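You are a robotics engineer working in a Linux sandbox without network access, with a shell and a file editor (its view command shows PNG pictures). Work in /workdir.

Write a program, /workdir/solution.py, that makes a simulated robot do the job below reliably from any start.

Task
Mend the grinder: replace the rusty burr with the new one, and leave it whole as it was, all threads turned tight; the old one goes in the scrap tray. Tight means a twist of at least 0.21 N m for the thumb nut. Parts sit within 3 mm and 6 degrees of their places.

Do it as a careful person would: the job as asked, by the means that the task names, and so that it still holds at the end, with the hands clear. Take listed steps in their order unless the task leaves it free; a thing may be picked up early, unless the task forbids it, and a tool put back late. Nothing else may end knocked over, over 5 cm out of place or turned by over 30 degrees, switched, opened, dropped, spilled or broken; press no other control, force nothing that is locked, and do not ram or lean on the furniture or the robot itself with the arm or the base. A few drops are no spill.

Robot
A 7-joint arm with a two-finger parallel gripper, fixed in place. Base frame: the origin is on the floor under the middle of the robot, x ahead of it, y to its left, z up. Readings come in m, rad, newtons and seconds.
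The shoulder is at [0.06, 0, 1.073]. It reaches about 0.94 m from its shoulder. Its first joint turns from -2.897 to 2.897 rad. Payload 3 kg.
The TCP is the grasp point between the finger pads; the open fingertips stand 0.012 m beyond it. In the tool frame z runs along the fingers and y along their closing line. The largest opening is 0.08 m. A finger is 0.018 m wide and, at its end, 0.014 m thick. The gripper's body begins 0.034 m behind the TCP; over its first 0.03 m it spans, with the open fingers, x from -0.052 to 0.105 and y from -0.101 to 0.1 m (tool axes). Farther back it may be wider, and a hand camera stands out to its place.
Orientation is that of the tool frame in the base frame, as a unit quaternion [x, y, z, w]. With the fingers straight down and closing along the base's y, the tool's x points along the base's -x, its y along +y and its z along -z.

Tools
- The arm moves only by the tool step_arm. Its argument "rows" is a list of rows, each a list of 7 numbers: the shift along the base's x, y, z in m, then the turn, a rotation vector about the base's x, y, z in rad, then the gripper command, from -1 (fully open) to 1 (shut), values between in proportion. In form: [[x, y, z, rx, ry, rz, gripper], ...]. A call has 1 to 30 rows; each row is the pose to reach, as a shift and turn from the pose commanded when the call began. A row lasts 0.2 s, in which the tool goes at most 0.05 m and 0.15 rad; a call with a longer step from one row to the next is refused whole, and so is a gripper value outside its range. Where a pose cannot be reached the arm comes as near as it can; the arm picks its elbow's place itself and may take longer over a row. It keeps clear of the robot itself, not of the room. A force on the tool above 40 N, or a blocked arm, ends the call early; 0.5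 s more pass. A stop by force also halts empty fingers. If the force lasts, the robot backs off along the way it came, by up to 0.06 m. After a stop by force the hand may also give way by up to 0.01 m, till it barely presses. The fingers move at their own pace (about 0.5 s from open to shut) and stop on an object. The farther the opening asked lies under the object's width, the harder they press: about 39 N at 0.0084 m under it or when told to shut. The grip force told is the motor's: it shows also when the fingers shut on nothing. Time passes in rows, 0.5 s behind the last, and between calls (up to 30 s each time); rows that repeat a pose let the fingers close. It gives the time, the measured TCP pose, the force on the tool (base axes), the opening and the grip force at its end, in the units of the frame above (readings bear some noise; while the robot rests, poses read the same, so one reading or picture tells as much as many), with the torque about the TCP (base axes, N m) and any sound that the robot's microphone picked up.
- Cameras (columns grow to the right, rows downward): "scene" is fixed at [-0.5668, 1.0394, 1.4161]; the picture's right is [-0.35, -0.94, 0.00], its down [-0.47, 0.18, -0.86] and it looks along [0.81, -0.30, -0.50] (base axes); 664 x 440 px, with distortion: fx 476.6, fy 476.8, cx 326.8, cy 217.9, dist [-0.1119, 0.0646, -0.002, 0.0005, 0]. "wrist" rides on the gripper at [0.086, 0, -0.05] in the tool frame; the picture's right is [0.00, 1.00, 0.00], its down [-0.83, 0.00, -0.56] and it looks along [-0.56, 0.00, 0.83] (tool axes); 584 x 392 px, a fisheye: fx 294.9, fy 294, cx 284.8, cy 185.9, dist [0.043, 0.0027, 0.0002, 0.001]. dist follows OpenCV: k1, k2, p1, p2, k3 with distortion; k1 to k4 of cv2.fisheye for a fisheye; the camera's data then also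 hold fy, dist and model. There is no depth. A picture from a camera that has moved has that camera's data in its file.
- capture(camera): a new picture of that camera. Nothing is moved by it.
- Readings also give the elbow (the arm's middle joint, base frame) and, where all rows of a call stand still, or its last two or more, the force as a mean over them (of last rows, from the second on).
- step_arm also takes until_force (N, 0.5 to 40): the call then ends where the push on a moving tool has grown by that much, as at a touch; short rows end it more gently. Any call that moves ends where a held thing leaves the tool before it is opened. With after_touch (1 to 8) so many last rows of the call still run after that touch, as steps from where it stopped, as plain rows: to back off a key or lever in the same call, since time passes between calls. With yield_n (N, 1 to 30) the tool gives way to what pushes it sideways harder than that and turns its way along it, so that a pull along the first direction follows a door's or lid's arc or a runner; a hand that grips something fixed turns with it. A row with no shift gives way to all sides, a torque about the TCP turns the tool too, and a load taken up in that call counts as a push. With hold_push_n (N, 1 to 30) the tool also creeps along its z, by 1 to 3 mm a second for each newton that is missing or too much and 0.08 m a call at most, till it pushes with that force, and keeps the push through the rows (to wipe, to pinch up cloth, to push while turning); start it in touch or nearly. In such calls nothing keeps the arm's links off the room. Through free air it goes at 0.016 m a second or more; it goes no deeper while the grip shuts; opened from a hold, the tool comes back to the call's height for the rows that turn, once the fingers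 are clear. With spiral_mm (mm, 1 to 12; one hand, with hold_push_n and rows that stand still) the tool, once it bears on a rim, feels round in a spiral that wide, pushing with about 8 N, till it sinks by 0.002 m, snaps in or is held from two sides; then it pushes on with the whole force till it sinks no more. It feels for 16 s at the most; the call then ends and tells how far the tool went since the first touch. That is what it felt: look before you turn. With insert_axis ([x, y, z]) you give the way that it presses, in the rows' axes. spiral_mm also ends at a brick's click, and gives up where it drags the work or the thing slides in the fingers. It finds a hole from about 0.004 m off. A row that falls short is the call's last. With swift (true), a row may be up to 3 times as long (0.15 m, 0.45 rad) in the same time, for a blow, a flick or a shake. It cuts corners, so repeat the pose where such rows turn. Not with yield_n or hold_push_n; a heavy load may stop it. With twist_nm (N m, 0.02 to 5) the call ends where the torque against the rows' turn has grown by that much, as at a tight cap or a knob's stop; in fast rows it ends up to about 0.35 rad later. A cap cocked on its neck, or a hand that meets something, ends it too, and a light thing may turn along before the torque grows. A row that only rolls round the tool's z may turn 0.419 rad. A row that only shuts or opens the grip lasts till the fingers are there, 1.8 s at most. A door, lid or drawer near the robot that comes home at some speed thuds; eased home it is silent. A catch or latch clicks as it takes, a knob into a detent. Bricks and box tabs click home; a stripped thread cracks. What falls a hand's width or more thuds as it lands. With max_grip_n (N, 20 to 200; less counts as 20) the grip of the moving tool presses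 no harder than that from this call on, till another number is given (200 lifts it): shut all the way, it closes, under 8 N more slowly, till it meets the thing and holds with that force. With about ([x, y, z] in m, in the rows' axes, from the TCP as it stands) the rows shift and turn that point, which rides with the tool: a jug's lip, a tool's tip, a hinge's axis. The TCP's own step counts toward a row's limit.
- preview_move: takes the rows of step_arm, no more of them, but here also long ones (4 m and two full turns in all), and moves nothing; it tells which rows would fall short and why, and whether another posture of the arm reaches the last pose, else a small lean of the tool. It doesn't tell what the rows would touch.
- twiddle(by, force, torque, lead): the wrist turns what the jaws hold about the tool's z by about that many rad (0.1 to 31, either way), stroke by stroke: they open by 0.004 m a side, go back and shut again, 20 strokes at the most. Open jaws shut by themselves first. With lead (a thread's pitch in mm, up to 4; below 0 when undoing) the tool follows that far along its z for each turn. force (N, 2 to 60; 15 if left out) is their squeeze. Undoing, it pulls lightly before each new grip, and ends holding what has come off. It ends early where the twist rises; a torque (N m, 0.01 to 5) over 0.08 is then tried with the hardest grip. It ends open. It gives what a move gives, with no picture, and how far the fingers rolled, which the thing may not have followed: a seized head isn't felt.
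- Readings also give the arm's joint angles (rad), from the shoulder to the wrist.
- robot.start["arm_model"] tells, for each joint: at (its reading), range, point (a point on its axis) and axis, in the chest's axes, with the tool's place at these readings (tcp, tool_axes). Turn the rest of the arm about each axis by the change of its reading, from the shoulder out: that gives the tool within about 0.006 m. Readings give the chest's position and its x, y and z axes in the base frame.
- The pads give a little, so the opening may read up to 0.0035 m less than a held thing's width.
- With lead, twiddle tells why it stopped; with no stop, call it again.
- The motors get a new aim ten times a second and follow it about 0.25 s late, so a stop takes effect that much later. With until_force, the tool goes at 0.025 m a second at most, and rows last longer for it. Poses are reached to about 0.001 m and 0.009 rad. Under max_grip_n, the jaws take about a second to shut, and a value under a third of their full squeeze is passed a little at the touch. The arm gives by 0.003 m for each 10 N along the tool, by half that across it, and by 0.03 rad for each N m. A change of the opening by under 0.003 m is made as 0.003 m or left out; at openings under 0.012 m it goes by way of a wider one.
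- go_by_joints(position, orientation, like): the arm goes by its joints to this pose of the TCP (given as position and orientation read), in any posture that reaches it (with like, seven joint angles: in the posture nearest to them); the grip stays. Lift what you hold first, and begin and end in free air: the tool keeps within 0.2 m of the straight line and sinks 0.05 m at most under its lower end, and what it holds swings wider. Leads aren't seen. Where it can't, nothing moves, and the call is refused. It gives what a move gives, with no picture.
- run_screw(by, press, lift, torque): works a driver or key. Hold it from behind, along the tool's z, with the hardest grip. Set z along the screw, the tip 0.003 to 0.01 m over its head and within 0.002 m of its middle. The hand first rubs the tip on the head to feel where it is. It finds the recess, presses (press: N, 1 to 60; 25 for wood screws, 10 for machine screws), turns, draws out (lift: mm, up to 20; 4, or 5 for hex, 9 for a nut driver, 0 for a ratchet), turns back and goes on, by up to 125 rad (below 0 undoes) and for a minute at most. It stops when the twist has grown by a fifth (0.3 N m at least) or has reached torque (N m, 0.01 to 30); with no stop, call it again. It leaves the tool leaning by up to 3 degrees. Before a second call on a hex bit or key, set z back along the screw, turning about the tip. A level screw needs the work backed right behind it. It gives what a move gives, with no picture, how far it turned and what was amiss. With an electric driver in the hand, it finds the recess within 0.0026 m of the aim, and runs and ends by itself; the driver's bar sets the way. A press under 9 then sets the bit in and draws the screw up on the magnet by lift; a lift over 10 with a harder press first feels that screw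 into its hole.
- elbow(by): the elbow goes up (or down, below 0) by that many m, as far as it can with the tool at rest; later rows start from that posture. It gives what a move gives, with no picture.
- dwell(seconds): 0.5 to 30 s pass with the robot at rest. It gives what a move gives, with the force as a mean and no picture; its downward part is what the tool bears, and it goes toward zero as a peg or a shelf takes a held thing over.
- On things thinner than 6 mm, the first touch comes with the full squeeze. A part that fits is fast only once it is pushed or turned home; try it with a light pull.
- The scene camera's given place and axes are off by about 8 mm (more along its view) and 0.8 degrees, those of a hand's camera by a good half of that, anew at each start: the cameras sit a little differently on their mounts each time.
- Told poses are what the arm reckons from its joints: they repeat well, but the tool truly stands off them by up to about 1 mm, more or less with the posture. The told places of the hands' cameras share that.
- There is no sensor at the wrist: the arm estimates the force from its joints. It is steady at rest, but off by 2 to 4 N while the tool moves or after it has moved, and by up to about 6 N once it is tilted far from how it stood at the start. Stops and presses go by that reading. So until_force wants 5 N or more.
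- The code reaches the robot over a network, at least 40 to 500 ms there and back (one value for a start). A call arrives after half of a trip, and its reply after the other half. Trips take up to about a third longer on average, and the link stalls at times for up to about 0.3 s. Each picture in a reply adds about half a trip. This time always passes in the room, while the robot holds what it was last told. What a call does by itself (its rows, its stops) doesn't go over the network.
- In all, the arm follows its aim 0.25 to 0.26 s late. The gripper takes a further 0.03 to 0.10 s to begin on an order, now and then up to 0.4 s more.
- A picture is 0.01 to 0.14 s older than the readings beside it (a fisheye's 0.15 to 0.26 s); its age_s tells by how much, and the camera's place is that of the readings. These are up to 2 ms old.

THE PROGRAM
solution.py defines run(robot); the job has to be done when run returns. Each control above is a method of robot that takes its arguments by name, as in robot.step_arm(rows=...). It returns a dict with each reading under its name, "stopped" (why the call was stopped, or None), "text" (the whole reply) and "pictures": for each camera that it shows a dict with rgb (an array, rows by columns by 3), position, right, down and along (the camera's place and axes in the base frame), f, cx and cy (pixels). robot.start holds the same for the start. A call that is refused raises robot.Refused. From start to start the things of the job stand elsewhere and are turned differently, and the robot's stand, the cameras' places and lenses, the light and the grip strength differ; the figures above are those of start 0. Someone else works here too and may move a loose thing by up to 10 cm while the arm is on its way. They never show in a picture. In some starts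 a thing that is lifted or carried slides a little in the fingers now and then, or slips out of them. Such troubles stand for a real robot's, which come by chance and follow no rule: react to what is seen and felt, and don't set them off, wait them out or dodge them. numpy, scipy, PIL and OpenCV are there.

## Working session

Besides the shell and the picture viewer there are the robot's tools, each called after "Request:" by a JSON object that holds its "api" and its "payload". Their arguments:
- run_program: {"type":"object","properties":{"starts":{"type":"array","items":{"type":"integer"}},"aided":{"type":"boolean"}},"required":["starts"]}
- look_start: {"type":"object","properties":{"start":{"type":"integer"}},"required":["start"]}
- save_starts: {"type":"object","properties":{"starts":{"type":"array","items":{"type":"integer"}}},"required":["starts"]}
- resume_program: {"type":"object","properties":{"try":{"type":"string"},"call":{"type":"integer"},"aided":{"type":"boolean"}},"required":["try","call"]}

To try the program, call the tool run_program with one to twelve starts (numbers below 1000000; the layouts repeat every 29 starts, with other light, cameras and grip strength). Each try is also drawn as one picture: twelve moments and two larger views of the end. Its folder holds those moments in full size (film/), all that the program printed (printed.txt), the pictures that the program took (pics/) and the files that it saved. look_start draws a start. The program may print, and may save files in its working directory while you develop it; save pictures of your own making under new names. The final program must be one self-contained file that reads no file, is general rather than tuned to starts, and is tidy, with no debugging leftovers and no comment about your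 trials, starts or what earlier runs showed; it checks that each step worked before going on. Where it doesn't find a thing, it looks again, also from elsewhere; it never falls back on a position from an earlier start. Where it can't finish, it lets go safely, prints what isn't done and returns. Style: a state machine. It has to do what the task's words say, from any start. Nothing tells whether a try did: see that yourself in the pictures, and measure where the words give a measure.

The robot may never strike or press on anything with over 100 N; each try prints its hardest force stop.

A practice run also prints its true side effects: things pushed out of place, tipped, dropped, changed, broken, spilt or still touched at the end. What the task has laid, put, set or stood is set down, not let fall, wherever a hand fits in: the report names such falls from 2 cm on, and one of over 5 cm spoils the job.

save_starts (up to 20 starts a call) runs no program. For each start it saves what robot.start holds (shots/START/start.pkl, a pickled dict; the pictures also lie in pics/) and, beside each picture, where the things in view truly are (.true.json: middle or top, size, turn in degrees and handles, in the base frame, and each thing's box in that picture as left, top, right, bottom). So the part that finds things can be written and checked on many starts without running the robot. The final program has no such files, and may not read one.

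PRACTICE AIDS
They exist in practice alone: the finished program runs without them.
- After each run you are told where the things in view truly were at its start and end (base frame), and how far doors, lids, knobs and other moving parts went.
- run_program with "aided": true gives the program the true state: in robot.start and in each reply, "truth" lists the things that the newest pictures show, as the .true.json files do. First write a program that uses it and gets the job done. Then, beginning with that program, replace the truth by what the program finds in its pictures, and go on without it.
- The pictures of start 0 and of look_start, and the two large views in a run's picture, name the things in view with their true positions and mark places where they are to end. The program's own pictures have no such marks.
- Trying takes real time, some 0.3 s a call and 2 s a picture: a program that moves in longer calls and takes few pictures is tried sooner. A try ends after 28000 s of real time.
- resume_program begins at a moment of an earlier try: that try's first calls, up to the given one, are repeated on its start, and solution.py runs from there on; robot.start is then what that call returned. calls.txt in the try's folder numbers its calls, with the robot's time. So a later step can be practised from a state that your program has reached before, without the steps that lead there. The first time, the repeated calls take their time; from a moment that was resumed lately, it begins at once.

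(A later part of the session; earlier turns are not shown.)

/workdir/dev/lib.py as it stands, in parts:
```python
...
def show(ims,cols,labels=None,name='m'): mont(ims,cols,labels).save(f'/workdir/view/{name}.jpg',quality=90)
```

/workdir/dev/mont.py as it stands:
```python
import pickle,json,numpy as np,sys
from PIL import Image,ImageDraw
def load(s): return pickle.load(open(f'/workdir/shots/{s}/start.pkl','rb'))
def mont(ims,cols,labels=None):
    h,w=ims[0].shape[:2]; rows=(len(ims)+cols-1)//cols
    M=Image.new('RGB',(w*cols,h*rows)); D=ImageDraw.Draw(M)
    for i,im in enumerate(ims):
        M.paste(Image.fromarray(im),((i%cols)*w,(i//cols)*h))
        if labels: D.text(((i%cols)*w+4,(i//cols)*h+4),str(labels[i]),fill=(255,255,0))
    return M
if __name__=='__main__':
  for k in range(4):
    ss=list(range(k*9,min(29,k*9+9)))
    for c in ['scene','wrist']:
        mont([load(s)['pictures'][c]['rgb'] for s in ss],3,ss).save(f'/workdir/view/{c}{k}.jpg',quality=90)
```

```bash
cd /workdir && ls -la . src dev data runs | head -120
```

```text
.:
total 52
drwxr-xr-x 10 agent agent 4096 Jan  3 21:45 .
drwxr-xr-x 22 root  root  4096 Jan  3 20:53 ..
drwxr-xr-x  2 agent agent 4096 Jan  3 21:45 data
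drwxr-xr-x  2 agent agent 4096 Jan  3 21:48 dev
drwxr-xr-x  2 agent agent 4096 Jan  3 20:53 pics
drwxr-xr-x 24 agent agent 4096 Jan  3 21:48 runs
drwxr-xr-x 31 agent agent 4096 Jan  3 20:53 shots
-rw-r--r--  1 agent agent 4322 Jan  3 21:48 solution.py
drwxr-xr-x  2 agent agent 4096 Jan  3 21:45 src
drwxr-xr-x  3 agent agent 4096 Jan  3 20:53 start0
drwxr-xr-x  2 agent agent 4096 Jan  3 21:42 view

data:
total 120740
drwxr-xr-x  2 agent agent     4096 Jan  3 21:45 .
drwxr-xr-x 10 agent agent     4096 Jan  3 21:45 ..
-rw-r--r--  1 agent agent  7576807 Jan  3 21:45 cal_1.pkl
-rw-r--r--  1 agent agent  7576907 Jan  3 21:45 cal_10.pkl
-rw-r--r--  1 agent agent  7576466 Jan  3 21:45 cal_12.pkl
-rw-r--r--  1 agent agent  7576610 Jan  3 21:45 cal_16.pkl
-rw-r--r--  1 agent agent  7576440 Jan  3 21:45 cal_2.pkl
-rw-r--r--  1 agent agent  7576196 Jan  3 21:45 cal_21.pkl
-rw-r--r--  1 agent agent  7576620 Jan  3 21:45 cal_25.pkl
-rw-r--r--  1 agent agent  7576869 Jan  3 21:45 cal_26.pkl
-rw-r--r--  1 agent agent  7576383 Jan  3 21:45 cal_28.pkl
-rw-r--r--  1 agent agent  7575468 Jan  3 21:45 cal_5.pkl
-rw-r--r--  1 agent agent  7575934 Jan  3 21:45 cal_8.pkl
-rw-r--r--  1 agent agent  7576359 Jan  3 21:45 cal_9.pkl
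-rw-r--r--  1 agent agent  6874093 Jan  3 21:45 e1.pkl
-rw-r--r--  1 agent agent 11685901 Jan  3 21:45 e3.pkl
-rw-r--r--  1 agent agent 14127409 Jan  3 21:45 e4.pkl

dev:
total 56
drwxr-xr-x  2 agent agent 4096 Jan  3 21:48 .
drwxr-xr-x 10 agent agent 4096 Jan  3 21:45 ..
-rw-r--r--  1 agent agent 2876 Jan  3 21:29 base.py
-rw-r--r--  1 agent agent 1270 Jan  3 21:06 e1.py
-rw-r--r--  1 agent agent  988 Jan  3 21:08 e2.py
-rw-r--r--  1 agent agent 2059 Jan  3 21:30 e3.py
-rw-r--r--  1 agent agent 1718 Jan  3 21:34 e4.py
-rw-r--r--  1 agent agent 1045 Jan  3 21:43 e5.py
-rw-r--r--  1 agent agent 1446 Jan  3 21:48 e6.py
-rw-r--r--  1 agent agent 1309 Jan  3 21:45 lib.py
-rw-r--r--  1 agent agent  709 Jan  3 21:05 mont.py
-rw-r--r--  1 agent agent  584 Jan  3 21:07 sv.py
-rw-r--r--  1 agent agent 2161 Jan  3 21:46 t1.py
-rw-r--r--  1 agent agent  649 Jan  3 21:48 t2.py

runs:
total 96
drwxr-xr-x 24 agent agent 4096 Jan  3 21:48 .
drwxr-xr-x 10 agent agent 4096 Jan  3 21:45 ..
drwxr-xr-x  4 agent agent 4096 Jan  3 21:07 003_start0
drwxr-xr-x  4 agent agent 4096 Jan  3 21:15 004_start17
drwxr-xr-x  4 agent agent 4096 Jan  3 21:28 005_start17
drwxr-xr-x  4 agent agent 4096 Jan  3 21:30 006_start17
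drwxr-xr-x  4 agent agent 4096 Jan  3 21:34 007_start17
drwxr-xr-x  4 agent agent 4096 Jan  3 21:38 008_start17
drwxr-xr-x  4 agent agent 4096 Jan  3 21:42 009_start17
drwxr-xr-x  4 agent agent 4096 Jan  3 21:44 010_start1
drwxr-xr-x  4 agent agent 4096 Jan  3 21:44 010_start10
drwxr-xr-x  4 agent agent 4096 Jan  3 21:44 010_start12
drwxr-xr-x  4 agent agent 4096 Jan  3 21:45 010_start16
drwxr-xr-x  4 agent agent 4096 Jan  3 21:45 010_start2
drwxr-xr-x  4 agent agent 4096 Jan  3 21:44 010_start21
drwxr-xr-x  4 agent agent 4096 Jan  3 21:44 010_start25
drwxr-xr-x  4 agent agent 4096 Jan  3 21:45 010_start26
drwxr-xr-x  4 agent agent 4096 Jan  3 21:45 010_start28
drwxr-xr-x  4 agent agent 4096 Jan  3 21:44 010_start5
drwxr-xr-x  4 agent agent 4096 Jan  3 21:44 010_start8
drwxr-xr-x  4 agent agent 4096 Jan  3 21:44 010_start9
drwxr-xr-x  4 agent agent 4096 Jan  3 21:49 011_start16
drwxr-xr-x  4 agent agent 4096 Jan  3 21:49 011_start21
drwxr-xr-x  4 agent agent 4096 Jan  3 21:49 011_start25

src:
total 32
drwxr-xr-x  2 agent agent  4096 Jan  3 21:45 .
drwxr-xr-x 10 agent agent  4096 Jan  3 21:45 ..
-rw-r--r--  1 agent agent  2181 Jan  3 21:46 10_geom.py
-rw-r--r--  1 agent agent  5101 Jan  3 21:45 20_shapes.py
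-rw-r--r--  1 agent agent 10404 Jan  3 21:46 30_vision.py
```

```bash
cd /workdir && cat src/10_geom.py src/20_shapes.py src/30_vision.py
```

```text
"""Replace the rusty burr of a hand coffee grinder.

The job is a state machine (class Job).  Every part is located by fitting its
outline to pictures of the hand camera, and every step is checked by sight,
by the opening of the jaws or by the force before the next one begins.
"""
from functools import cached_property

import cv2
import numpy as np
from scipy import ndimage
from scipy.spatial.transform import Rotation as Rot

MM = 0.001
DEG = np.pi / 180
UP = np.array([0.0, 0.0, 1.0])
FINGERS_DOWN = Rot.from_quat([0, 1, 0, 0])


# ---------------------------------------------------------------- geometry

def wrap(angle, period=2 * np.pi):
    return (angle + period / 2) % period - period / 2


def heading(angle):
    return np.array([np.cos(angle), np.sin(angle), 0.0])


def length(v):
    return np.linalg.norm(v, axis=-1)


def at_height(point, z):
    return np.array([point[0], point[1], z])


def spin(angle):
    return Rot.from_rotvec(UP * angle)


def hand_turn(yaw, lean=0.0):
    """Tool orientation: fingers down, leaned so that the camera rises."""
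    return spin(yaw) * FINGERS_DOWN * Rot.from_rotvec([0, lean, 0])


class Pose:
    """A rigid transform."""

    def __init__(self, p=(0, 0, 0), r=None):
        self.p = np.array(p, float)
        self.r = Rot.identity() if r is None else r
        self.m = self.r.as_matrix()

    def __call__(self, points):
        return np.asarray(points) @ self.m.T + self.p

    def __mul__(self, other):
        return Pose(self(other.p), self.r * other.r)

    def local(self, points):
        return (np.asarray(points) - self.p) @ self.m

    def inv(self):
        return Pose(-self.p @ self.m, self.r.inv())

    def moved(self, shift, turn=(0, 0, 0)):
        return Pose(self.p + shift, Rot.from_rotvec(turn) * self.r)

    def raised(self, by):
        return Pose(self.p + UP * by, self.r)

    def at(self, z):
        return Pose(at_height(self.p, z), self.r)

    @property
    def axis(self):
        return self.m[:, 2]

    @property
    def tilt(self):
        return np.arccos(np.clip(self.m[2, 2], -1, 1))

    @property
    def yaw(self):
        return np.arctan2(self.m[1, 0], self.m[0, 0])


# ------------------------------------------------------------------ shapes

class Shape:
    """Edges and solids of a thing.  Sizes are given in mm from its foot."""

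    def __init__(self):
        self.points = np.zeros((0, 3))
        self.tangents = np.zeros((0, 3))
        self.boxes, self.cones, self.limbs = [], [], []

    def _edge(self, points, tangents):
        self.points = np.vstack([self.points, points * MM])
        self.tangents = np.vstack([self.tangents, tangents])
        return self

    def circle(self, radius, z, count, x=0.0):
        a = (np.arange(count) + 0.5) * 2 * np.pi / count
        c, s = np.cos(a), np.sin(a)
        return self._edge(np.c_[x + radius * c, radius * s, z + 0 * a], np.c_[-s, c, 0 * a])

    def line(self, start, end, count):
        way = np.subtract(end, start, dtype=float)
        along = (np.arange(count)[:, None] + 1) / (count + 1)
        return self._edge(start + along * way, np.tile(way / length(way), (count, 1)))

    def rails(self, x0, x1, half, z, count):
        return self.line((x0, -half, z), (x1, -half, z), count).line((x1, half, z), (x0, half, z), count)

    def rectangle(self, half_x, half_y, z, count):
        self.rails(-half_x, half_x, half_y, z, count)
        self.line((half_x, -half_y, z), (half_x, half_y, z), count)
        return self.line((-half_x, half_y, z), (-half_x, -half_y, z), count)

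    def box(self, low, high):
        self.boxes.append((np.array(low) * MM, np.array(high) * MM))
        return self

    def cone(self, z0, z1, r0, r1, x=0.0, limb=0):
        """A solid of revolution; limb is the number of edge points on each flank."""
        self.cones.append(np.array([z0, z1, r0, r1, x]) * MM)
        self.limbs.append(limb)
        return self

    def joined(self, other, lift):
        """A new shape: this one with the other standing lift (m) above its foot."""
        both = Shape()
        both.points = np.vstack([self.points, other.points + UP * lift])
        both.tangents = np.vstack([self.tangents, other.tangents])
        both.boxes = self.boxes + [(a + UP * lift, b + UP * lift) for a, b in other.boxes]
        both.cones = self.cones + [c + [lift, lift, 0, 0, 0] for c in other.cones]
        both.limbs = self.limbs + other.limbs
        return both

    def contains(self, points, margin=0.0):
        x, y, z = points[..., 0], points[..., 1], points[..., 2]
        hit = np.zeros(x.shape, bool)
        for low, high in self.boxes:
            a, b = low - margin, high + margin
            hit |= (x > a[0]) & (x < b[0]) & (y > a[1]) & (y < b[1]) & (z > a[2]) & (z < b[2])
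        for z0, z1, r0, r1, cx in self.cones:
            radius = r0 + (r1 - r0) * np.clip((z - z0) / (z1 - z0), 0, 1) + margin
            hit |= (z > z0 - margin) & (z < z1 + margin) & ((x - cx) ** 2 + y * y < radius ** 2)
        return hit

    def skin(self, gap):
        """Points spread over the surface of the solids."""
        cloud = []
        for low, high in self.boxes:
            axes = [np.linspace(a, b, int((b - a) / gap) + 2) for a, b in zip(low, high)]
            grid = np.stack(np.meshgrid(*axes), -1).reshape(-1, 3)
            cloud.append(grid[((grid == low) | (grid == high)).any(1)])
        for z0, z1, r0, r1, cx in self.cones:
            a = np.linspace(0, 2 * np.pi, 4 * int(2 + 1.6 * max(r0, r1) / gap), endpoint=False)
            for t in np.linspace(0, 1, int((z1 - z0) / gap) + 2):
                r = r0 + t * (r1 - r0)
                cloud.append(np.c_[cx + r * np.cos(a), r * np.sin(a), z0 + t * (z1 - z0) + 0 * a])
        return np.vstack(cloud)

    def outline(self, eye):
        """Edge points and tangents, with the flanks as they are seen from eye."""
        points, tangents = [self.points], [self.tangents]
        for (z0, z1, r0, r1, cx), count in zip(self.cones, self.limbs):
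            away = np.hypot(eye[0] - cx, eye[1])
            cosine = (r0 + (r1 - r0) * (eye[2] - z0) / (z1 - z0)) / max(away, 1e-9)
            if count == 0 or abs(cosine) > 0.7:
                continue
            for side in (-1, 1):
                out = heading(np.arctan2(eye[1], eye[0] - cx) + side * np.arccos(cosine))
                start, way = out * r0 + [cx, 0, z0], out * (r1 - r0) + UP * (z1 - z0)
                points.append(start + (np.arange(count)[:, None] + 0.5) / count * way)
                tangents.append(np.tile(way / length(way), (count, 1)))
        return np.vstack(points), np.vstack(tangents)


def hand_shape(opening):
    """The gripper with its camera, in the tool frame."""
    half = opening / 2 / MM
    shape = (Shape().box((-22, -102, -60), (22, 102, -35)).box((-30, -102, -105), (30, 102, -60))
             .box((-53, -16, -95), (-22, 16, -55)).box((88, -14, -85), (112, 14, -50))
             .cone(-260, -105, 55, 46))
    for side in (-1, 1):
        for inner, outer, z0, z1, width in ((0, 15, -10, 12, 10), (5, 21, -20, -10, 10), (10, 27, -35, -20, 11)):
            y = sorted([side * (half + inner), side * (half + outer)])
            shape.box((-width, y[0], z0), (width, y[1], z1))
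    return shape


# ------------------------------------------------------------------ vision

LENS_SLACK = [0.01, 3.0, 3.0, 0.01]


class Mount:
    """How a camera differs from its data: shift (3), turn (3), zoom, centre (2), bend."""

    def __init__(self):
        self.error = np.zeros(10)


class View:
    """A picture with its camera; tool and opening tell what the hand hides."""

    def __init__(self, picture, mount=None, tool=None, opening=0.0):
        self.rgb = np.asarray(picture["rgb"])[..., :3].astype(np.float32)
        axes = np.array([picture["right"], picture["down"], picture["along"]], float).T
        self.told = Pose(picture["position"], Rot.from_matrix(axes))
        self.focal = np.array([picture["f"], picture.get("fy", picture["f"])])
        self.centre = np.array([picture["cx"], picture["cy"]])
        self.dist = np.r_[picture.get("dist", []), np.zeros(5)]
        self.fisheye = picture.get("model") == "fisheye"
        self.mount = mount or Mount()
        self.tool = tool
        self.hand = [] if tool is None else [(hand_shape(opening), tool)]
        soft = cv2.GaussianBlur(self.rgb, (0, 0), 0.7)
        self.dx = cv2.Scharr(soft, cv2.CV_32F, 1, 0) / 32
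        self.dy = cv2.Scharr(soft, cv2.CV_32F, 0, 1) / 32
        self.level = cv2.GaussianBlur(self.rgb.mean(2), (0, 0), 2.0)

    def camera(self, change=0.0):
        error = self.mount.error + change
        return self.told * Pose(error[:3], Rot.from_rotvec(error[3:6]))

    def project(self, points, change=0.0):
        error = self.mount.error + change
        q = self.camera(change).local(points)
        k = [self.dist[0] + error[9], *self.dist[1:]]
        if self.fisheye:
            r = np.maximum(np.hypot(q[..., 0], q[..., 1]), 1e-9)
            t = np.arctan2(r, q[..., 2])
            s = t * t
            flat = q[..., :2] * (t * (1 + s * (k[0] + s * (k[1] + s * (k[2] + s * k[3])))) / r)[..., None]
        else:
            depth = np.maximum(q[..., 2], 1e-3)
            x, y = q[..., 0] / depth, q[..., 1] / depth
            s = np.minimum(x * x + y * y, 1.5)
            gain = 1 + s * (k[0] + s * (k[1] + s * k[4]))
            flat = np.stack([x * gain + 2 * k[2] * x * y + k[3] * (s + 2 * x * x),
                             y * gain + k[2] * (s + 2 * y * y) + 2 * k[3] * x * y], -1)
        return flat * self.focal * (1 + error[6]) + self.centre + error[7:9]

    def shows(self, pixels, border=4):
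        size = np.array(self.rgb.shape[1::-1])
        return ((pixels > border) & (pixels < size - 1 - border)).all(-1)

    def edge_points(self, shape, pose, others=()):
        """Visible outline points of a shape, with their pixels and normals."""
        camera = self.camera()
        points, tangents = shape.outline(pose.local(camera.p))
        world = pose(points)
        sight = camera.p - world
        far = length(sight)[:, None]
        steps = np.minimum(np.r_[2:70:2, 70:150:5] * MM, far - 0.025)
        rays = world[:, None] + (sight / far)[:, None] * steps[..., None]
        hidden = shape.contains(pose.local(rays), -0.4 * MM).any(1)
        for other, place in [*others, *self.hand]:
            hidden |= other.contains(place.local(rays), 0.8 * MM).any(1)
        pixels = self.project(world)
        way = self.project(pose(points + tangents * 1e-4)) - pixels
        normals = way[:, ::-1] * [1, -1] / np.maximum(length(way), 1e-9)[:, None]
        keep = ~hidden & self.shows(pixels)
        return points[keep], pixels[keep], normals[keep]

    def contrast(self, pixels, normals):
        """Strength of the edges across the normals; 1 is a faint edge."""
        across = (sample(self.dx, pixels) * normals[..., :1] + sample(self.dy, pixels) * normals[..., 1:])
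        return length(across) / (1.5 + 0.035 * sample(self.level, pixels))

    @cached_property
    def edge_maps(self):
        """For each of twelve directions, how surely an edge lies at or beside a pixel."""
        xx, xy, yy = ((a * b).sum(2) for a, b in ((self.dx, self.dx), (self.dx, self.dy), (self.dy, self.dy)))
        maps = []
        for angle in np.arange(12) * np.pi / 12:
            c, s = float(np.cos(angle)), float(np.sin(angle))
            power = np.maximum(c * c * xx + 2 * c * s * xy + s * s * yy, 0)
            strength = np.sqrt(power) / (1.5 + 0.035 * self.level)
            sure = np.clip((strength - 0.6) / (strength + 0.8), 0, 1) * (power / (xx + yy + 1e-3)) ** 4
            sure = 0.3 * sure + 0.7 * cv2.dilate(sure, np.ones((3, 3), np.uint8))
            sure[[0, -1]] = sure[:, [0, -1]] = 0
            maps.append(sure * 255)
        return np.array(maps, np.uint8)

    def nearest_edges(self, pixels, normals, reach):
        """Offset and strength of the best edge along each normal."""
        offsets = np.arange(-reach - 1, reach + 1.01, 0.5)
        profile = self.contrast(pixels[:, None] + normals[:, None] * offsets[:, None], normals[:, None])
        left, mid, right = profile[:, :-4], profile[:, 2:-2], profile[:, 4:]
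        peak = (mid >= profile[:, 1:-3]) & (mid > profile[:, 3:-1])
        worth = peak * np.sqrt(mid) * np.exp(-0.7 * (offsets[2:-2] / reach) ** 2)
        rows, best = np.arange(len(pixels)), worth.argmax(1)
        a, b, c = left[rows, best], mid[rows, best], right[rows, best]
        fine = np.clip(0.5 * (c - a) / np.maximum(2 * b - a - c, 1e-6), -0.6, 0.6)
        return offsets[2:-2][best] + fine, b * peak[rows, best]


def sample(image, pixels):
    grid = np.clip(pixels, -9, 9999).astype(np.float32)
    return cv2.remap(image, grid[..., 0], grid[..., 1], cv2.INTER_LINEAR, borderMode=cv2.BORDER_REPLICATE)


def search(views, shape, guesses, span, others=(), keep=1):
    """Slide each guess sideways by up to span; give the best (score, pose) pairs."""
    found = []
    for guess in guesses:
        step = 2.0 * min(length(v.camera().p - guess.p) / v.focal[0] for v in views)
        ticks = np.arange(-int(span / step), int(span / step) + 1) * step
        shifts = np.stack(np.meshgrid(ticks, ticks), -1).reshape(-1, 2).astype(np.float32)
        total, count = np.zeros(len(shifts)), 8
        for view in views:
            points, pixels, normals = view.edge_points(shape, guess, others)
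            slope = np.array([view.project(guess(points) + d) - view.project(guess(points) - d)
                              for d in np.eye(3)[:2] * 5 * MM], np.float32) / (10 * MM)
            rows, columns = view.level.shape
            u = np.clip(shifts @ slope[..., 0] + (pixels[:, 0] + 0.5), 0, columns - 1).astype(int)
            v = np.clip(shifts @ slope[..., 1] + (pixels[:, 1] + 0.5), 0, rows - 1).astype(int)
            way = np.round(np.arctan2(normals[:, 1], normals[:, 0]) * 12 / np.pi).astype(int) % 12
            total += view.edge_maps[way, v, u].sum(1) / 255
            count += len(points)
        found.append((total.max() / count, guess.moved([*shifts[total.argmax()], 0])))
    return sorted(found, key=lambda pair: -pair[0])[:keep]


def match_edges(view, shape, pose, reach, others=()):
    """Pair outline points with edges: (points, pixels, normals, weights, offsets)."""
    points, pixels, normals = view.edge_points(shape, pose, others)
    if len(points) == 0:
        return points, pixels, normals, np.zeros(0), np.zeros(0)
    offsets, strength = view.nearest_edges(pixels, normals, reach)
    return points, pixels + normals * offsets[:, None], normals, np.clip((strength - 0.6) / 0.9, 0, 1), offsets


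def adjust(views, matches, base, state, slack, scale):
    """Robust least squares over a pose's change (6) and the camera mount's (10)."""
    def misses(x):
        pose = base.moved(x[:3], x[3:6])
        return np.concatenate([((view.project(pose(m[0]), x[6:]) - m[1]) * m[2]).sum(1)
                               for view, m in zip(views, matches)])

    free = np.flatnonzero(slack)
    trust = np.concatenate([m[3] for m in matches])
    miss = misses(state)
    slopes = np.array([misses(state + 1e-5 * np.eye(16)[i]) - miss for i in free]).T / 1e-5 * slack[free]
    step = np.zeros(len(free))
    for width in (3 * scale, 2 * scale, scale, scale, scale):
        weight = 2 * trust / (1 + ((miss + slopes @ step) / width) ** 2) ** 2
        step = -np.linalg.solve(slopes.T * weight @ slopes + np.eye(len(free)),
                                slopes.T @ (weight * miss) + state[free] / slack[free])
    state = state.copy()
    state[free] += step * slack[free]
    return state


def agreement(matches):
    """The share of the outline that lies on edges."""
    return sum((m[3] * (np.abs(m[4]) < 0.9)).sum() for m in matches) / (4 + sum(len(m[3]) for m in matches))


def refine(views, shape, guess, slack, others=(), reaches=(4, 2.5, 1.5, 1.5)):
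    """Fit a pose to the edges; slack is how far each of its six numbers may go."""
    state, pose, slack = np.zeros(16), guess, np.r_[slack, np.zeros(10)]
    for reach in reaches:
        matches = [match_edges(view, shape, pose, reach, others) for view in views]
        state = adjust(views, matches, guess, state, slack, reach / 2)
        pose = guess.moved(state[:3], state[3:6])
    return agreement([match_edges(view, shape, pose, 1.5, others) for view in views]), pose


def locate(views, shape, guesses, span, slack, others=(), keep=2):
    """Search round the guesses and refine: gives (agreement, pose)."""
    fits = [refine(views, shape, pose, slack, others) for _, pose in search(views, shape, guesses, span, others, keep)]
    return max(fits, key=lambda pair: pair[0])


def calibrate(views, shape, guess):
    """Find the camera's mount and a standing thing's pose together."""
    mount, matches = views[0].mount, []
    for view in views:
        heights = [guess.raised(dz * MM) for dz in range(-12, 13, 3)]
        _, pose = locate([view], shape, heights, 24 * MM, [9 * MM] * 3 + [DEG, DEG, 5 * DEG])
        matches.append(match_edges(view, shape, pose, 1.5))
    slack = np.array([20 * MM] * 3 + [0, 0, 9 * DEG] + [8 * MM] * 3 + [DEG] * 3 + LENS_SLACK)
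    state, known, pose = np.zeros(16), mount.error.copy(), guess
    for scale in (20, 4, 1.5, 0.8, 0.8):
        mount.error = known
        state = adjust(views, matches, guess, state, slack, scale)
        mount.error, pose = known + state[6:], guess.moved(state[:3], state[3:6])
        if scale < 4:
            matches = [match_edges(view, shape, pose, 2.0) for view in views]
    return agreement(matches), pose
```

```bash
cd /workdir && cat dev/base.py dev/lib.py dev/t1.py dev/sv.py dev/e6.py; nproc; free -g
```

```text
import numpy as np, cv2, pickle
from scipy.spatial.transform import Rotation as Rot

DOWN=Rot.from_quat([0,1,0,0])
def down(yaw,tilt=0):
    return Rot.from_euler('z', yaw) * DOWN * Rot.from_euler('y',tilt)
def wrap(a): return (a+np.pi)%(2*np.pi)-np.pi
def split(R,p):
    q=(R*DOWN.inv()).as_quat(); yaw=2*np.arctan2(q[2],q[3])
    mid=np.arctan2(p[1],p[0]-0.06)+0.785
    yaw=mid+wrap(yaw-mid)
    sw=(R*down(yaw).inv()).as_rotvec()
    return np.array([sw[0],sw[1],yaw])
def join(v): return Rot.from_rotvec([v[0],v[1],0])*down(v[2])

class Arm:
    def __init__(s, robot):
        s.r=robot; s.last=robot.start
        s.p=np.array(robot.start['position'],float); s.R=Rot.from_quat(robot.start['orientation']); s.g=-1.0
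        s.shots=[]; s.truth={}
        s.note(robot.start)
    def note(s,o):
        s.last=o if 'position' in o else s.last
        t=o.get('truth')
        if t:
            if isinstance(t,dict): t=t.get('things',t)
            for x in t: s.truth[x['name']]=x
    def pos(s): return np.array(s.last['position'])
    def rot(s): return Rot.from_quat(s.last['orientation'])
    def sync(s): s.p=s.pos(); s.R=s.rot()
    def show(s,tag):
        o=s.last
        e=(s.rot()*Rot.from_quat([0,1,0,0]).inv()).as_euler('zyx',degrees=True)
        print(tag,'t',o['t'],'cmd',np.round(s.p,4),'pos',o['position'],'ypr',np.round(e,2),'F',o['wrist_force'],'T',o['wrist_torque'],'op',o['opening'],'ff',o['finger_force'],'stop',o['stopped'])
    def move(s,p=None,R=None,g=None,step=0.04,turn=0.13,hold=0,**kw):
        p=s.p if p is None else np.array(p,float); R=s.R if R is None else R
        if g is not None: s.g=g
        a=split(s.R,s.p); b=split(R,p); p0=s.p
        n=max(1,int(np.ceil(max(np.linalg.norm(p-p0)/step,np.linalg.norm(b-a)/turn))))
        way=[(p0+(p-p0)*k/n,join(a+(b-a)*k/n)) for k in range(1,n+1)]+[(p,R)]*hold
        for i in range(0,len(way),22):
            part=way[i:i+22]
            rows=[[*(q-s.p),*(r*s.R.inv()).as_rotvec(),s.g] for q,r in part]
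            o=s.r.step_arm(rows=[[float(x) for x in r] for r in rows],**kw); s.note(o)
            if o['stopped']:
                s.sync()
                if not kw: s.show('STOP'); raise RuntimeError(o['text'])
                return o
            s.p,s.R=part[-1]
            if np.linalg.norm(s.pos()-s.p)>0.004 or (s.rot()*s.R.inv()).magnitude()>0.03:
                if not kw: s.show('OFF'); raise RuntimeError(o['text'])
                s.sync()
        return o
    def shot(s,tag,cam='wrist'):
        o=s.r.capture(camera=cam); s.note(o)
        s.shots.append(dict(tag=tag,pic=o['pictures'][cam],p=s.pos(),q=s.rot().as_quat(),op=s.last['opening']))
        return o
    def save(s):
        pickle.dump(s.shots,open('shots.pkl','wb'))
def grip(w): return float(np.clip(1-2*w/0.08,-1,1))

def run(robot):
    a=Arm(robot)
    try: main(robot,a)
    finally: a.save()
import glob,pickle,sys,time
sys.path.insert(0,'/workdir/dev')
from mont import mont
for f in sorted(glob.glob('/workdir/src/*.py')): exec(compile(open(f).read(),f,'exec'))
np.set_printoptions(precision=2,suppress=True,linewidth=170)
def loadshots(f,mount=None):
    S=pickle.load(open(f,'rb')); mount=mount or Mount(); V=[]
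    for s in S:
        w=s['pic']['model']=='fisheye'
        v=View(s['pic'],mount if w else None,Pose(s['p'],Rot.from_quat(s['q'])) if w else None,s['op']); v.tag=s['tag']; v.truth=s.get('truth'); v.s=s; V.append(v)
    return V,mount
def overlay(v,items,size=480,half=None,centre=None,gamma=0.75):
    px=np.vstack([v.edge_points(s,p,[x for x in items if x[0] is not s])[1] for s,p in items])
    if centre is None: c=(px.max(0)+px.min(0))/2 if len(px) else np.array([292,196.])
    else: c=v.project(np.array(centre))
    half=half or (np.ptp(px,axis=0).max()/2+10 if len(px) else 196); k=size/2/half
    M=np.array([[k,0,size/2-k*c[0]],[0,k,size/2-k*c[1]]])
    im=cv2.warpAffine((255*(v.rgb/255)**gamma).astype(np.uint8),M,(size,size),flags=cv2.INTER_CUBIC)
    for u in px*k+M[:,2]: cv2.circle(im,(int(u[0]*4),int(u[1]*4)),5,(0,255,255),-1,cv2.LINE_AA,2)
    return im
def show(ims,cols,labels=None,name='m'): mont(ims,cols,labels).save(f'/workdir/view/{name}.jpg',quality=90)
from lib import *
names='plate platez base basez ro ri rimz brw brz nutr armw armz hub'.split()
d0=np.array([56.5,83,62.5,6,48.15,44.85,44,4.3,42.6,11.1,6.1,3.4,11.])
if len(sys.argv)>1: LENS_SLACK[:]=eval(sys.argv[1])
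def G(d):
    plate,platez,base,basez,ro,ri,rimz,brw,brz,nutr,armw,armz,hub=d
    body=Shape().rectangle(plate,plate,platez,20).box((-55.5,-55.5,78),(55.5,55.5,81)).rectangle(base,base,basez,6).box((-52,-52,0),(52,52,78))
    hop=Shape().circle(ro,rimz,60).circle(ri,rimz,60).cone(0,14,29,29).cone(14,30,29,42).cone(30,43,42,48).rails(-44,-12,brw,brz,6)
    crank=Shape().rectangle(hub,hub,13,2).box((-11,-11,0),(11,11,13)).rails(11,75,armw,armz,14).box((11,-6,0),(94,6,4)).cone(4,20,6,13,84).cone(20,36,13,13,84)
    nut=Shape().circle(nutr,18,30).cone(0,17,14,14)
    return body.joined(hop,.108).joined(crank,.156).joined(nut,.169)
def dimfit(V,Gf,d,P,others=()):
    S=Gf(d); J=[];R=[];W=[]
    for v in V:
        m=match_edges(v,S,P,2.0,others)
        D=length(S.points[None]-m[0][:,None]); ok=D.min(1)<1e-9; idx=D.argmin(1)[ok]
        f=lambda S_:((v.project(P(S_.points[idx]))-m[1][ok])*m[2][ok]).sum(1)
        r=f(S); J.append(np.array([f(Gf(d+0.01*e))-r for e in np.eye(len(d))]).T/0.01); R.append(r); W.append(m[3][ok])
    return np.vstack(J),np.concatenate(R),np.concatenate(W)
def solve(J,R,W):
    x=np.zeros(J.shape[1])
    for w in (2,1,.7,.7):
        w=W/(1+((R+J@x)/w)**2)**2; x=-np.linalg.solve(J.T*w@J+np.eye(len(x))*.1,J.T@(w*R))
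    return x
if __name__=='__main__':
  d=d0
  for it in range(3):
    A=[]
    for f in sorted(glob.glob('/workdir/data/cal_*.pkl')):
        V,m=loadshots(f); t0=time.time()
        t=V[3].truth['thumb nut']; P=Pose([*t['centre'][:2],.72],spin(t['yaw']*DEG))
        q,Q=calibrate(V[3:9],G(d),P)
        A.append(dimfit(V[3:9],G,d,Q))
        if it==2: print(f[-10:],'%.2f'%q,(Q.p-P.p)/MM,'%.1f'%((Q.yaw-P.yaw)/DEG),m.error[:3]/MM,m.error[3:6]/DEG,m.error[6:]*[100,1,1,100],'%.2f'%np.median(abs(A[-1][1])),'%.1fs'%(time.time()-t0))
    d=d+solve(*[np.concatenate(x) for x in zip(*A)]); print(dict(zip(names,d.round(2).tolist())))
  show([overlay(v,[(G(d),Q)],600) for v in V[3:9]],3)
import sys,pickle,glob,cv2
sys.path.insert(0,'/workdir/dev')
from mont import mont
run=glob.glob(f'/workdir/runs/{sys.argv[1]}*')[0]
S=pickle.load(open(run+'/shots.pkl','rb'))
sc=float(sys.argv[2]); cols=int(sys.argv[3])
idx=eval(sys.argv[4]) if len(sys.argv)>4 else range(len(S))
crop=eval(sys.argv[5]) if len(sys.argv)>5 else (0,0,584,392)
ims=[cv2.resize(cv2.resize(S[i]['pic']['rgb'],(584,392))[crop[1]:crop[3],crop[0]:crop[2]],None,fx=sc,fy=sc,interpolation=cv2.INTER_CUBIC) for i in idx]
mont(ims,cols,[f"{i} {S[i]['tag']}" for i in idx]).save('/workdir/view/m.jpg',quality=92)
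def main(robot,a):
    G=np.array(a.truth['thumb nut']['centre']); gy=np.radians(a.truth['thumb nut']['yaw'])
    def az(xy): return np.arctan2(xy[1],xy[0]-0.06)
    def pol(r,t,z): return np.array([0.06+r*np.cos(t),r*np.sin(t),z])
    def shot(t):
        p=a.pos(); a.note(robot.dwell(seconds=1.0)); print(np.round((p-a.p)*1e3,1),np.round((a.pos()-a.p)*1e3,1),np.round(np.degrees((a.rot()*a.R.inv()).as_rotvec()),2),a.last['joint angles']); a.shot(t); a.shots[-1]['truth']=dict(a.truth)
    A=az(G); r=min(0.76,np.hypot(G[0]-0.06,G[1]))
    for d in [-0.55,-0.1,0.35]:
        a.move(pol(0.58,A+d,1.06),down(A+d,0.3),hold=1); shot('survey')
    a.move(pol(r-0.03,A,1.02),down(A-1.0),hold=2); shot('cal')
    for y,w in [(-1.0,0.06),(0.6,0.04),(2.2,0.02)]:
        a.move(pol(r,A,0.945),down(A+y),g=grip(w),hold=2); shot('cal')
    a.move(pol(r,A,0.96),down(A+2.7,0.84),g=-1,hold=2); shot('cal')
    a.move(pol(r-0.06,A,1.0),down(A+2.7,0.84),hold=2); shot('cal')
    a.move(pol(r,A,0.96),down(A+1.5,0.84),hold=2); shot('cal')
    a.move(pol(r-0.05,A,0.96),down(A,-0.4),hold=2); shot('cal')
    a.move([G[0],G[1],0.93],down(A),g=1,hold=2)
    goal=a.p.copy(); gR=a.R
    for k in range(4):
        e=goal-a.pos(); er=gR*a.rot().inv(); print('err',np.round(e*1e3,1),np.round(np.degrees(er.as_rotvec()),2))
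        a.move(a.p+e*0.7,Rot.from_rotvec(er.as_rotvec()*.7)*a.R,hold=1)
    a.move(a.p-[0,0,0.02],step=0.001,until_force=6); a.show('touch')
2
               total        used        free      shared  buff/cache   available
Mem:               3           0           3           0           0           3
Swap:              0           0           0
```

View /workdir/start0/pics/000_scene.png

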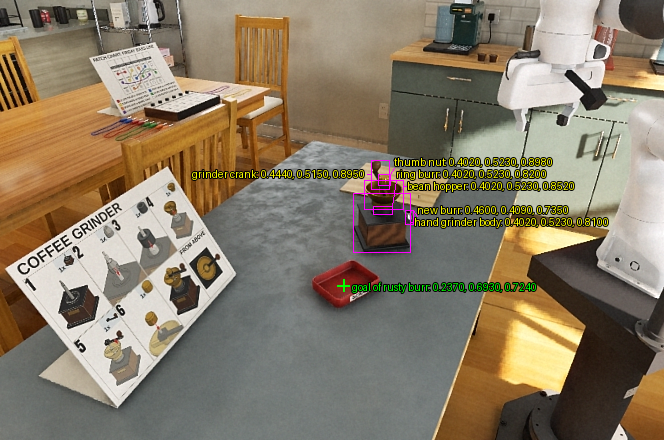

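```bash
cd /workdir && cat dev/mont.py; cat shots/3/pics/*scene*.true.json | head -150; ls runs/011_start16 runs/011_start16/*/ | head -40
```

```text
import pickle,json,numpy as np,sys
from PIL import Image,ImageDraw
def load(s): return pickle.load(open(f'/workdir/shots/{s}/start.pkl','rb'))
def mont(ims,cols,labels=None):
    h,w=ims[0].shape[:2]; rows=(len(ims)+cols-1)//cols
    M=Image.new('RGB',(w*cols,h*rows)); D=ImageDraw.Draw(M)
    for i,im in enumerate(ims):
        M.paste(Image.fromarray(im),((i%cols)*w,(i//cols)*h))
        if labels: D.text(((i%cols)*w+4,(i//cols)*h+4),str(labels[i]),fill=(255,255,0))
    return M
if __name__=='__main__':
  for k in range(4):
    ss=list(range(k*9,min(29,k*9+9)))
    for c in ['scene','wrist']:
        mont([load(s)['pictures'][c]['rgb'] for s in ss],3,ss).save(f'/workdir/view/{c}{k}.jpg',quality=90)
{"time_s": 0.0, "things": [{"name": "hand grinder body", "centre": [0.387, 0.536, 0.81], "size": [0.125, 0.125, 0.18], "yaw": -80.0, "tilt": 0, "foot_top_z": [0.72, 0.9], "box": [342, 174, 405, 231]}, {"name": "new burr", "centre": [0.276, 0.44, 0.735], "size": [0.03, 0.029, 0.03], "yaw": 42.0, "tilt": 0, "foot_top_z": [0.72, 0.75], "box": [416, 218, 428, 232]}, {"name": "ring burr", "centre": [0.387, 0.536, 0.82], "size": [0.05, 0.05, 0.032], "yaw": -80.0, "tilt": 0, "foot_top_z": [0.804, 0.836], "box": [366, 174, 385, 193]}, {"name": "bean hopper", "centre": [0.387, 0.536, 0.852], "size": [0.096, 0.096, 0.048], "yaw": -80.0, "tilt": 0, "foot_top_z": [0.828, 0.876], "box": [358, 155, 397, 190]}, {"name": "grinder crank", "centre": [0.395, 0.494, 0.895], "size": [0.108, 0.026, 0.038], "yaw": -80.0, "tilt": 0, "foot_top_z": [0.876, 0.914], "box": [371, 144, 411, 173]}, {"name": "thumb nut", "centre": [0.387, 0.536, 0.898], "size":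 [0.028, 0.028, 0.018], "yaw": -80.0, "tilt": 0, "foot_top_z": [0.889, 0.907], "box": [373, 156, 384, 168]}, {"name": "rusty burr", "centre": [0.387, 0.536, 0.819], "size": [0.03, 0.029, 0.03], "yaw": -80.0, "tilt": 0, "foot_top_z": [0.804, 0.834]}, {"name": "mill scrap", "top": [0.24, 0.652, 0.724], "size": [0.124, 0.094], "yaw": -74.0}, {"name": "scrap tray", "centre": [0.24, 0.652, 0.734], "size": [0.13, 0.1, 0.028], "yaw": -74.0, "tilt": 0, "foot_top_z": [0.72, 0.748], "box": [324, 232, 386, 286]}]}runs/011_start16:
calls.txt
film
film.png
pics
printed.txt
shots.pkl
solution.py

runs/011_start16/film/:
00_0s.png
01_5s.png
02_12s.png
03_17s.png
04_22s.png
05_28s.png
06_40s.png
07_45s.png
08_51s.png
09_57s.png
10_62s.png
11_62s.png

runs/011_start16/pics/:
000_scene.json
000_scene.png
000_wrist.json
000_wrist.png
004_wrist.json
004_wrist.png
007_wrist.json
007_wrist.png
011_wrist.json
011_wrist.png
015_wrist.json
015_wrist.png
019_wrist.json
019_wrist.png
023_wrist.json
023_wrist.png
```

```bash
cd /workdir && cat > dev/lay.py <<'E'
import json,glob,numpy as np
def truth(s):
    T={}
    for f in glob.glob(f'/workdir/shots/{s}/pics/*.true.json'):
        for t in json.load(open(f))['things']: T[t['name']]=t
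    return T
if __name__=='__main__':
  for s in range(29):
    T=truth(s); c=json.load(open(glob.glob(f'/workdir/shots/{s}/pics/*scene.json')[0]))
    def f(n):
        if n not in T: return '        -        '
        t=T[n]; return '%5.2f %5.2f %4.0f '%(t['centre'][0],t['centre'][1],t['yaw'])
    print('%2d G'%s,f('hand grinder body'),'N',f('new burr'),'T',f('scrap tray'),'B',f('grinder parts board'),'L',f('leaflet'),'cam',np.round(c['position'],2))
  print(T.keys()); 
  for s in range(29):
    T=truth(s)
    for n in ('grinder parts board','leaflet'):
        if n in T: print(s,n,T[n]['size'],T[n]['foot_top_z'],end=' | ')
E
python3 dev/lay.py; cat > /tmp/a.py <<'E'
import sys; sys.path.insert(0,'/workdir/dev')
from lib import *
ims=[];L=[]
for s in (1,8,9,16):
    S=pickle.load(open(f'/workdir/data/cal_{s}.pkl','rb'))
    for i in range(3): ims.append(S[i]['pic']['rgb']); L.append(f'{s}/{i}')
show(ims,3,L)
E
python3 /tmp/a.py
```

```text
 0 G  0.40  0.52  -11  N  0.46  0.41  167  T         -         B         -         L         -         cam [-0.57  1.04  1.42]
 1 G  0.31  0.59  -77  N  0.41  0.45  -91  T         -         B  0.56  0.45  -46  L         -         cam [-0.5   0.77  1.68]
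 2 G  0.37  0.54  -34  N  0.49  0.61   92  T         -         B         -         L         -         cam [ 0.48 -0.05  2.04]
 3 G  0.39  0.54  -80  N  0.28  0.44   42  T  0.24  0.65  -74  B         -         L         -         cam [-0.31  0.93  1.68]
 4 G  0.46  0.56  -87  N  0.58  0.38   49  T         -         B         -         L         -         cam [-0.33  0.98  1.69]
 5 G  0.33  0.46 -132  N  0.67  0.34  -74  T         -         B         -         L         -         cam [-0.28  0.99  1.81]
 6 G  0.56  0.51  -28  N  0.64  0.32   46  T         -         B         -         L         -         cam [ 0.35 -0.16  2.06]
 7 G  0.37  0.60  -82  N  0.40  0.42  127  T         -         B         -         L         -         cam [-0.34  0.91  1.67]
 8 G  0.65  0.53  -90  N  0.81  0.14  178  T         -         B         -         L         -         cam [-0.1   0.81  1.7 ]
 9 G  0.71  0.04  -46  N  0.54 -0.22   95  T         -         B         -         L         -         cam [-0.43  1.34  1.77]
10 G  0.39  0.45   -8  N  0.54  0.33   70  T         -         B         -         L         -         cam [-0.78  0.94  1.6 ]
11 G  0.40  0.63  -57  N  0.56  0.62 -162  T         -         B         -         L         -         cam [0.77 0.1  1.58]
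12 G  0.52  0.64   -4  N  0.61  0.39 -101  T         -         B         -         L         -         cam [0.44 0.02 1.7 ]
13 G  0.54  0.62  -62  N  0.50  0.29 -125  T         -         B         -         L         -         cam [-0.29  0.71  1.66]
14 G  0.37  0.64  -85  N  0.23  0.51  -67  T         -         B         -         L         -         cam [-0.54  1.17  1.4 ]
15 G  0.25  0.52   -5  N  0.62  0.34  -62  T         -         B         -         L         -         cam [-0.33  0.88  1.8 ]
16 G  0.55  0.01  -98  N  0.57 -0.21  -34  T  0.62  0.24 -112  B         -         L         -         cam [0.52 0.98 1.63]
17 G  0.30  0.61  -31  N  0.52  0.56 -139  T         -         B         -         L         -         cam [0.37 0.   1.46]
18 G  0.35  0.56  -77  N  0.34  0.39  114  T         -         B         -         L         -         cam [-0.47  0.78  1.75]
19 G  0.36  0.54  -70  N  0.38  0.38  104  T         -         B         -         L         -         cam [ 0.19 -0.29  1.83]
20 G  0.41  0.60  -23  N  0.59  0.34  -83  T         -         B         -         L         -         cam [ 0.76 -0.56  2.09]
21 G  0.50  0.59   24  N  0.57  0.48  -76  T         -         B         -         L         -         cam [-1.09  1.16  1.91]
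22 G  0.32  0.54   -7  N  0.37  0.42   76  T         -         B         -         L         -         cam [-0.63  0.89  1.98]
23 G  0.24  0.58  -77  N  0.48  0.51   -9  T         -         B         -         L         -         cam [-0.65  1.07  1.51]
24 G  0.43  0.62  -47  N  0.52  0.35  168  T         -         B         -         L         -         cam [-0.42  0.96  1.76]
25 G  0.27  0.66  -37  N  0.13  0.71  108  T         -         B  0.54  0.54  -18  L         -         cam [-0.98  0.79  1.65]
26 G  0.40  0.42   30  N  0.60  0.44  122  T         -         B         -         L         -         cam [ 0.55 -0.09  1.49]
27 G  0.58  0.15  -63  N  0.78  0.23   70  T         -         B         -         L         -         cam [ 0.36 -0.54  1.72]
28 G  0.35  0.74   30  N  0.50  0.58 -155  T         -         B         -         L         -         cam [ 0.63 -0.11  1.73]
dict_keys(['hand grinder body', 'new burr', 'ring burr', 'bean hopper', 'grinder crank', 'thumb nut', 'mill scrap'])
1 grinder parts board [0.24, 0.3, 0.02] [0.72, 0.74] | 25 grinder parts board [0.24, 0.3, 0.02] [0.72, 0.74] | 
```

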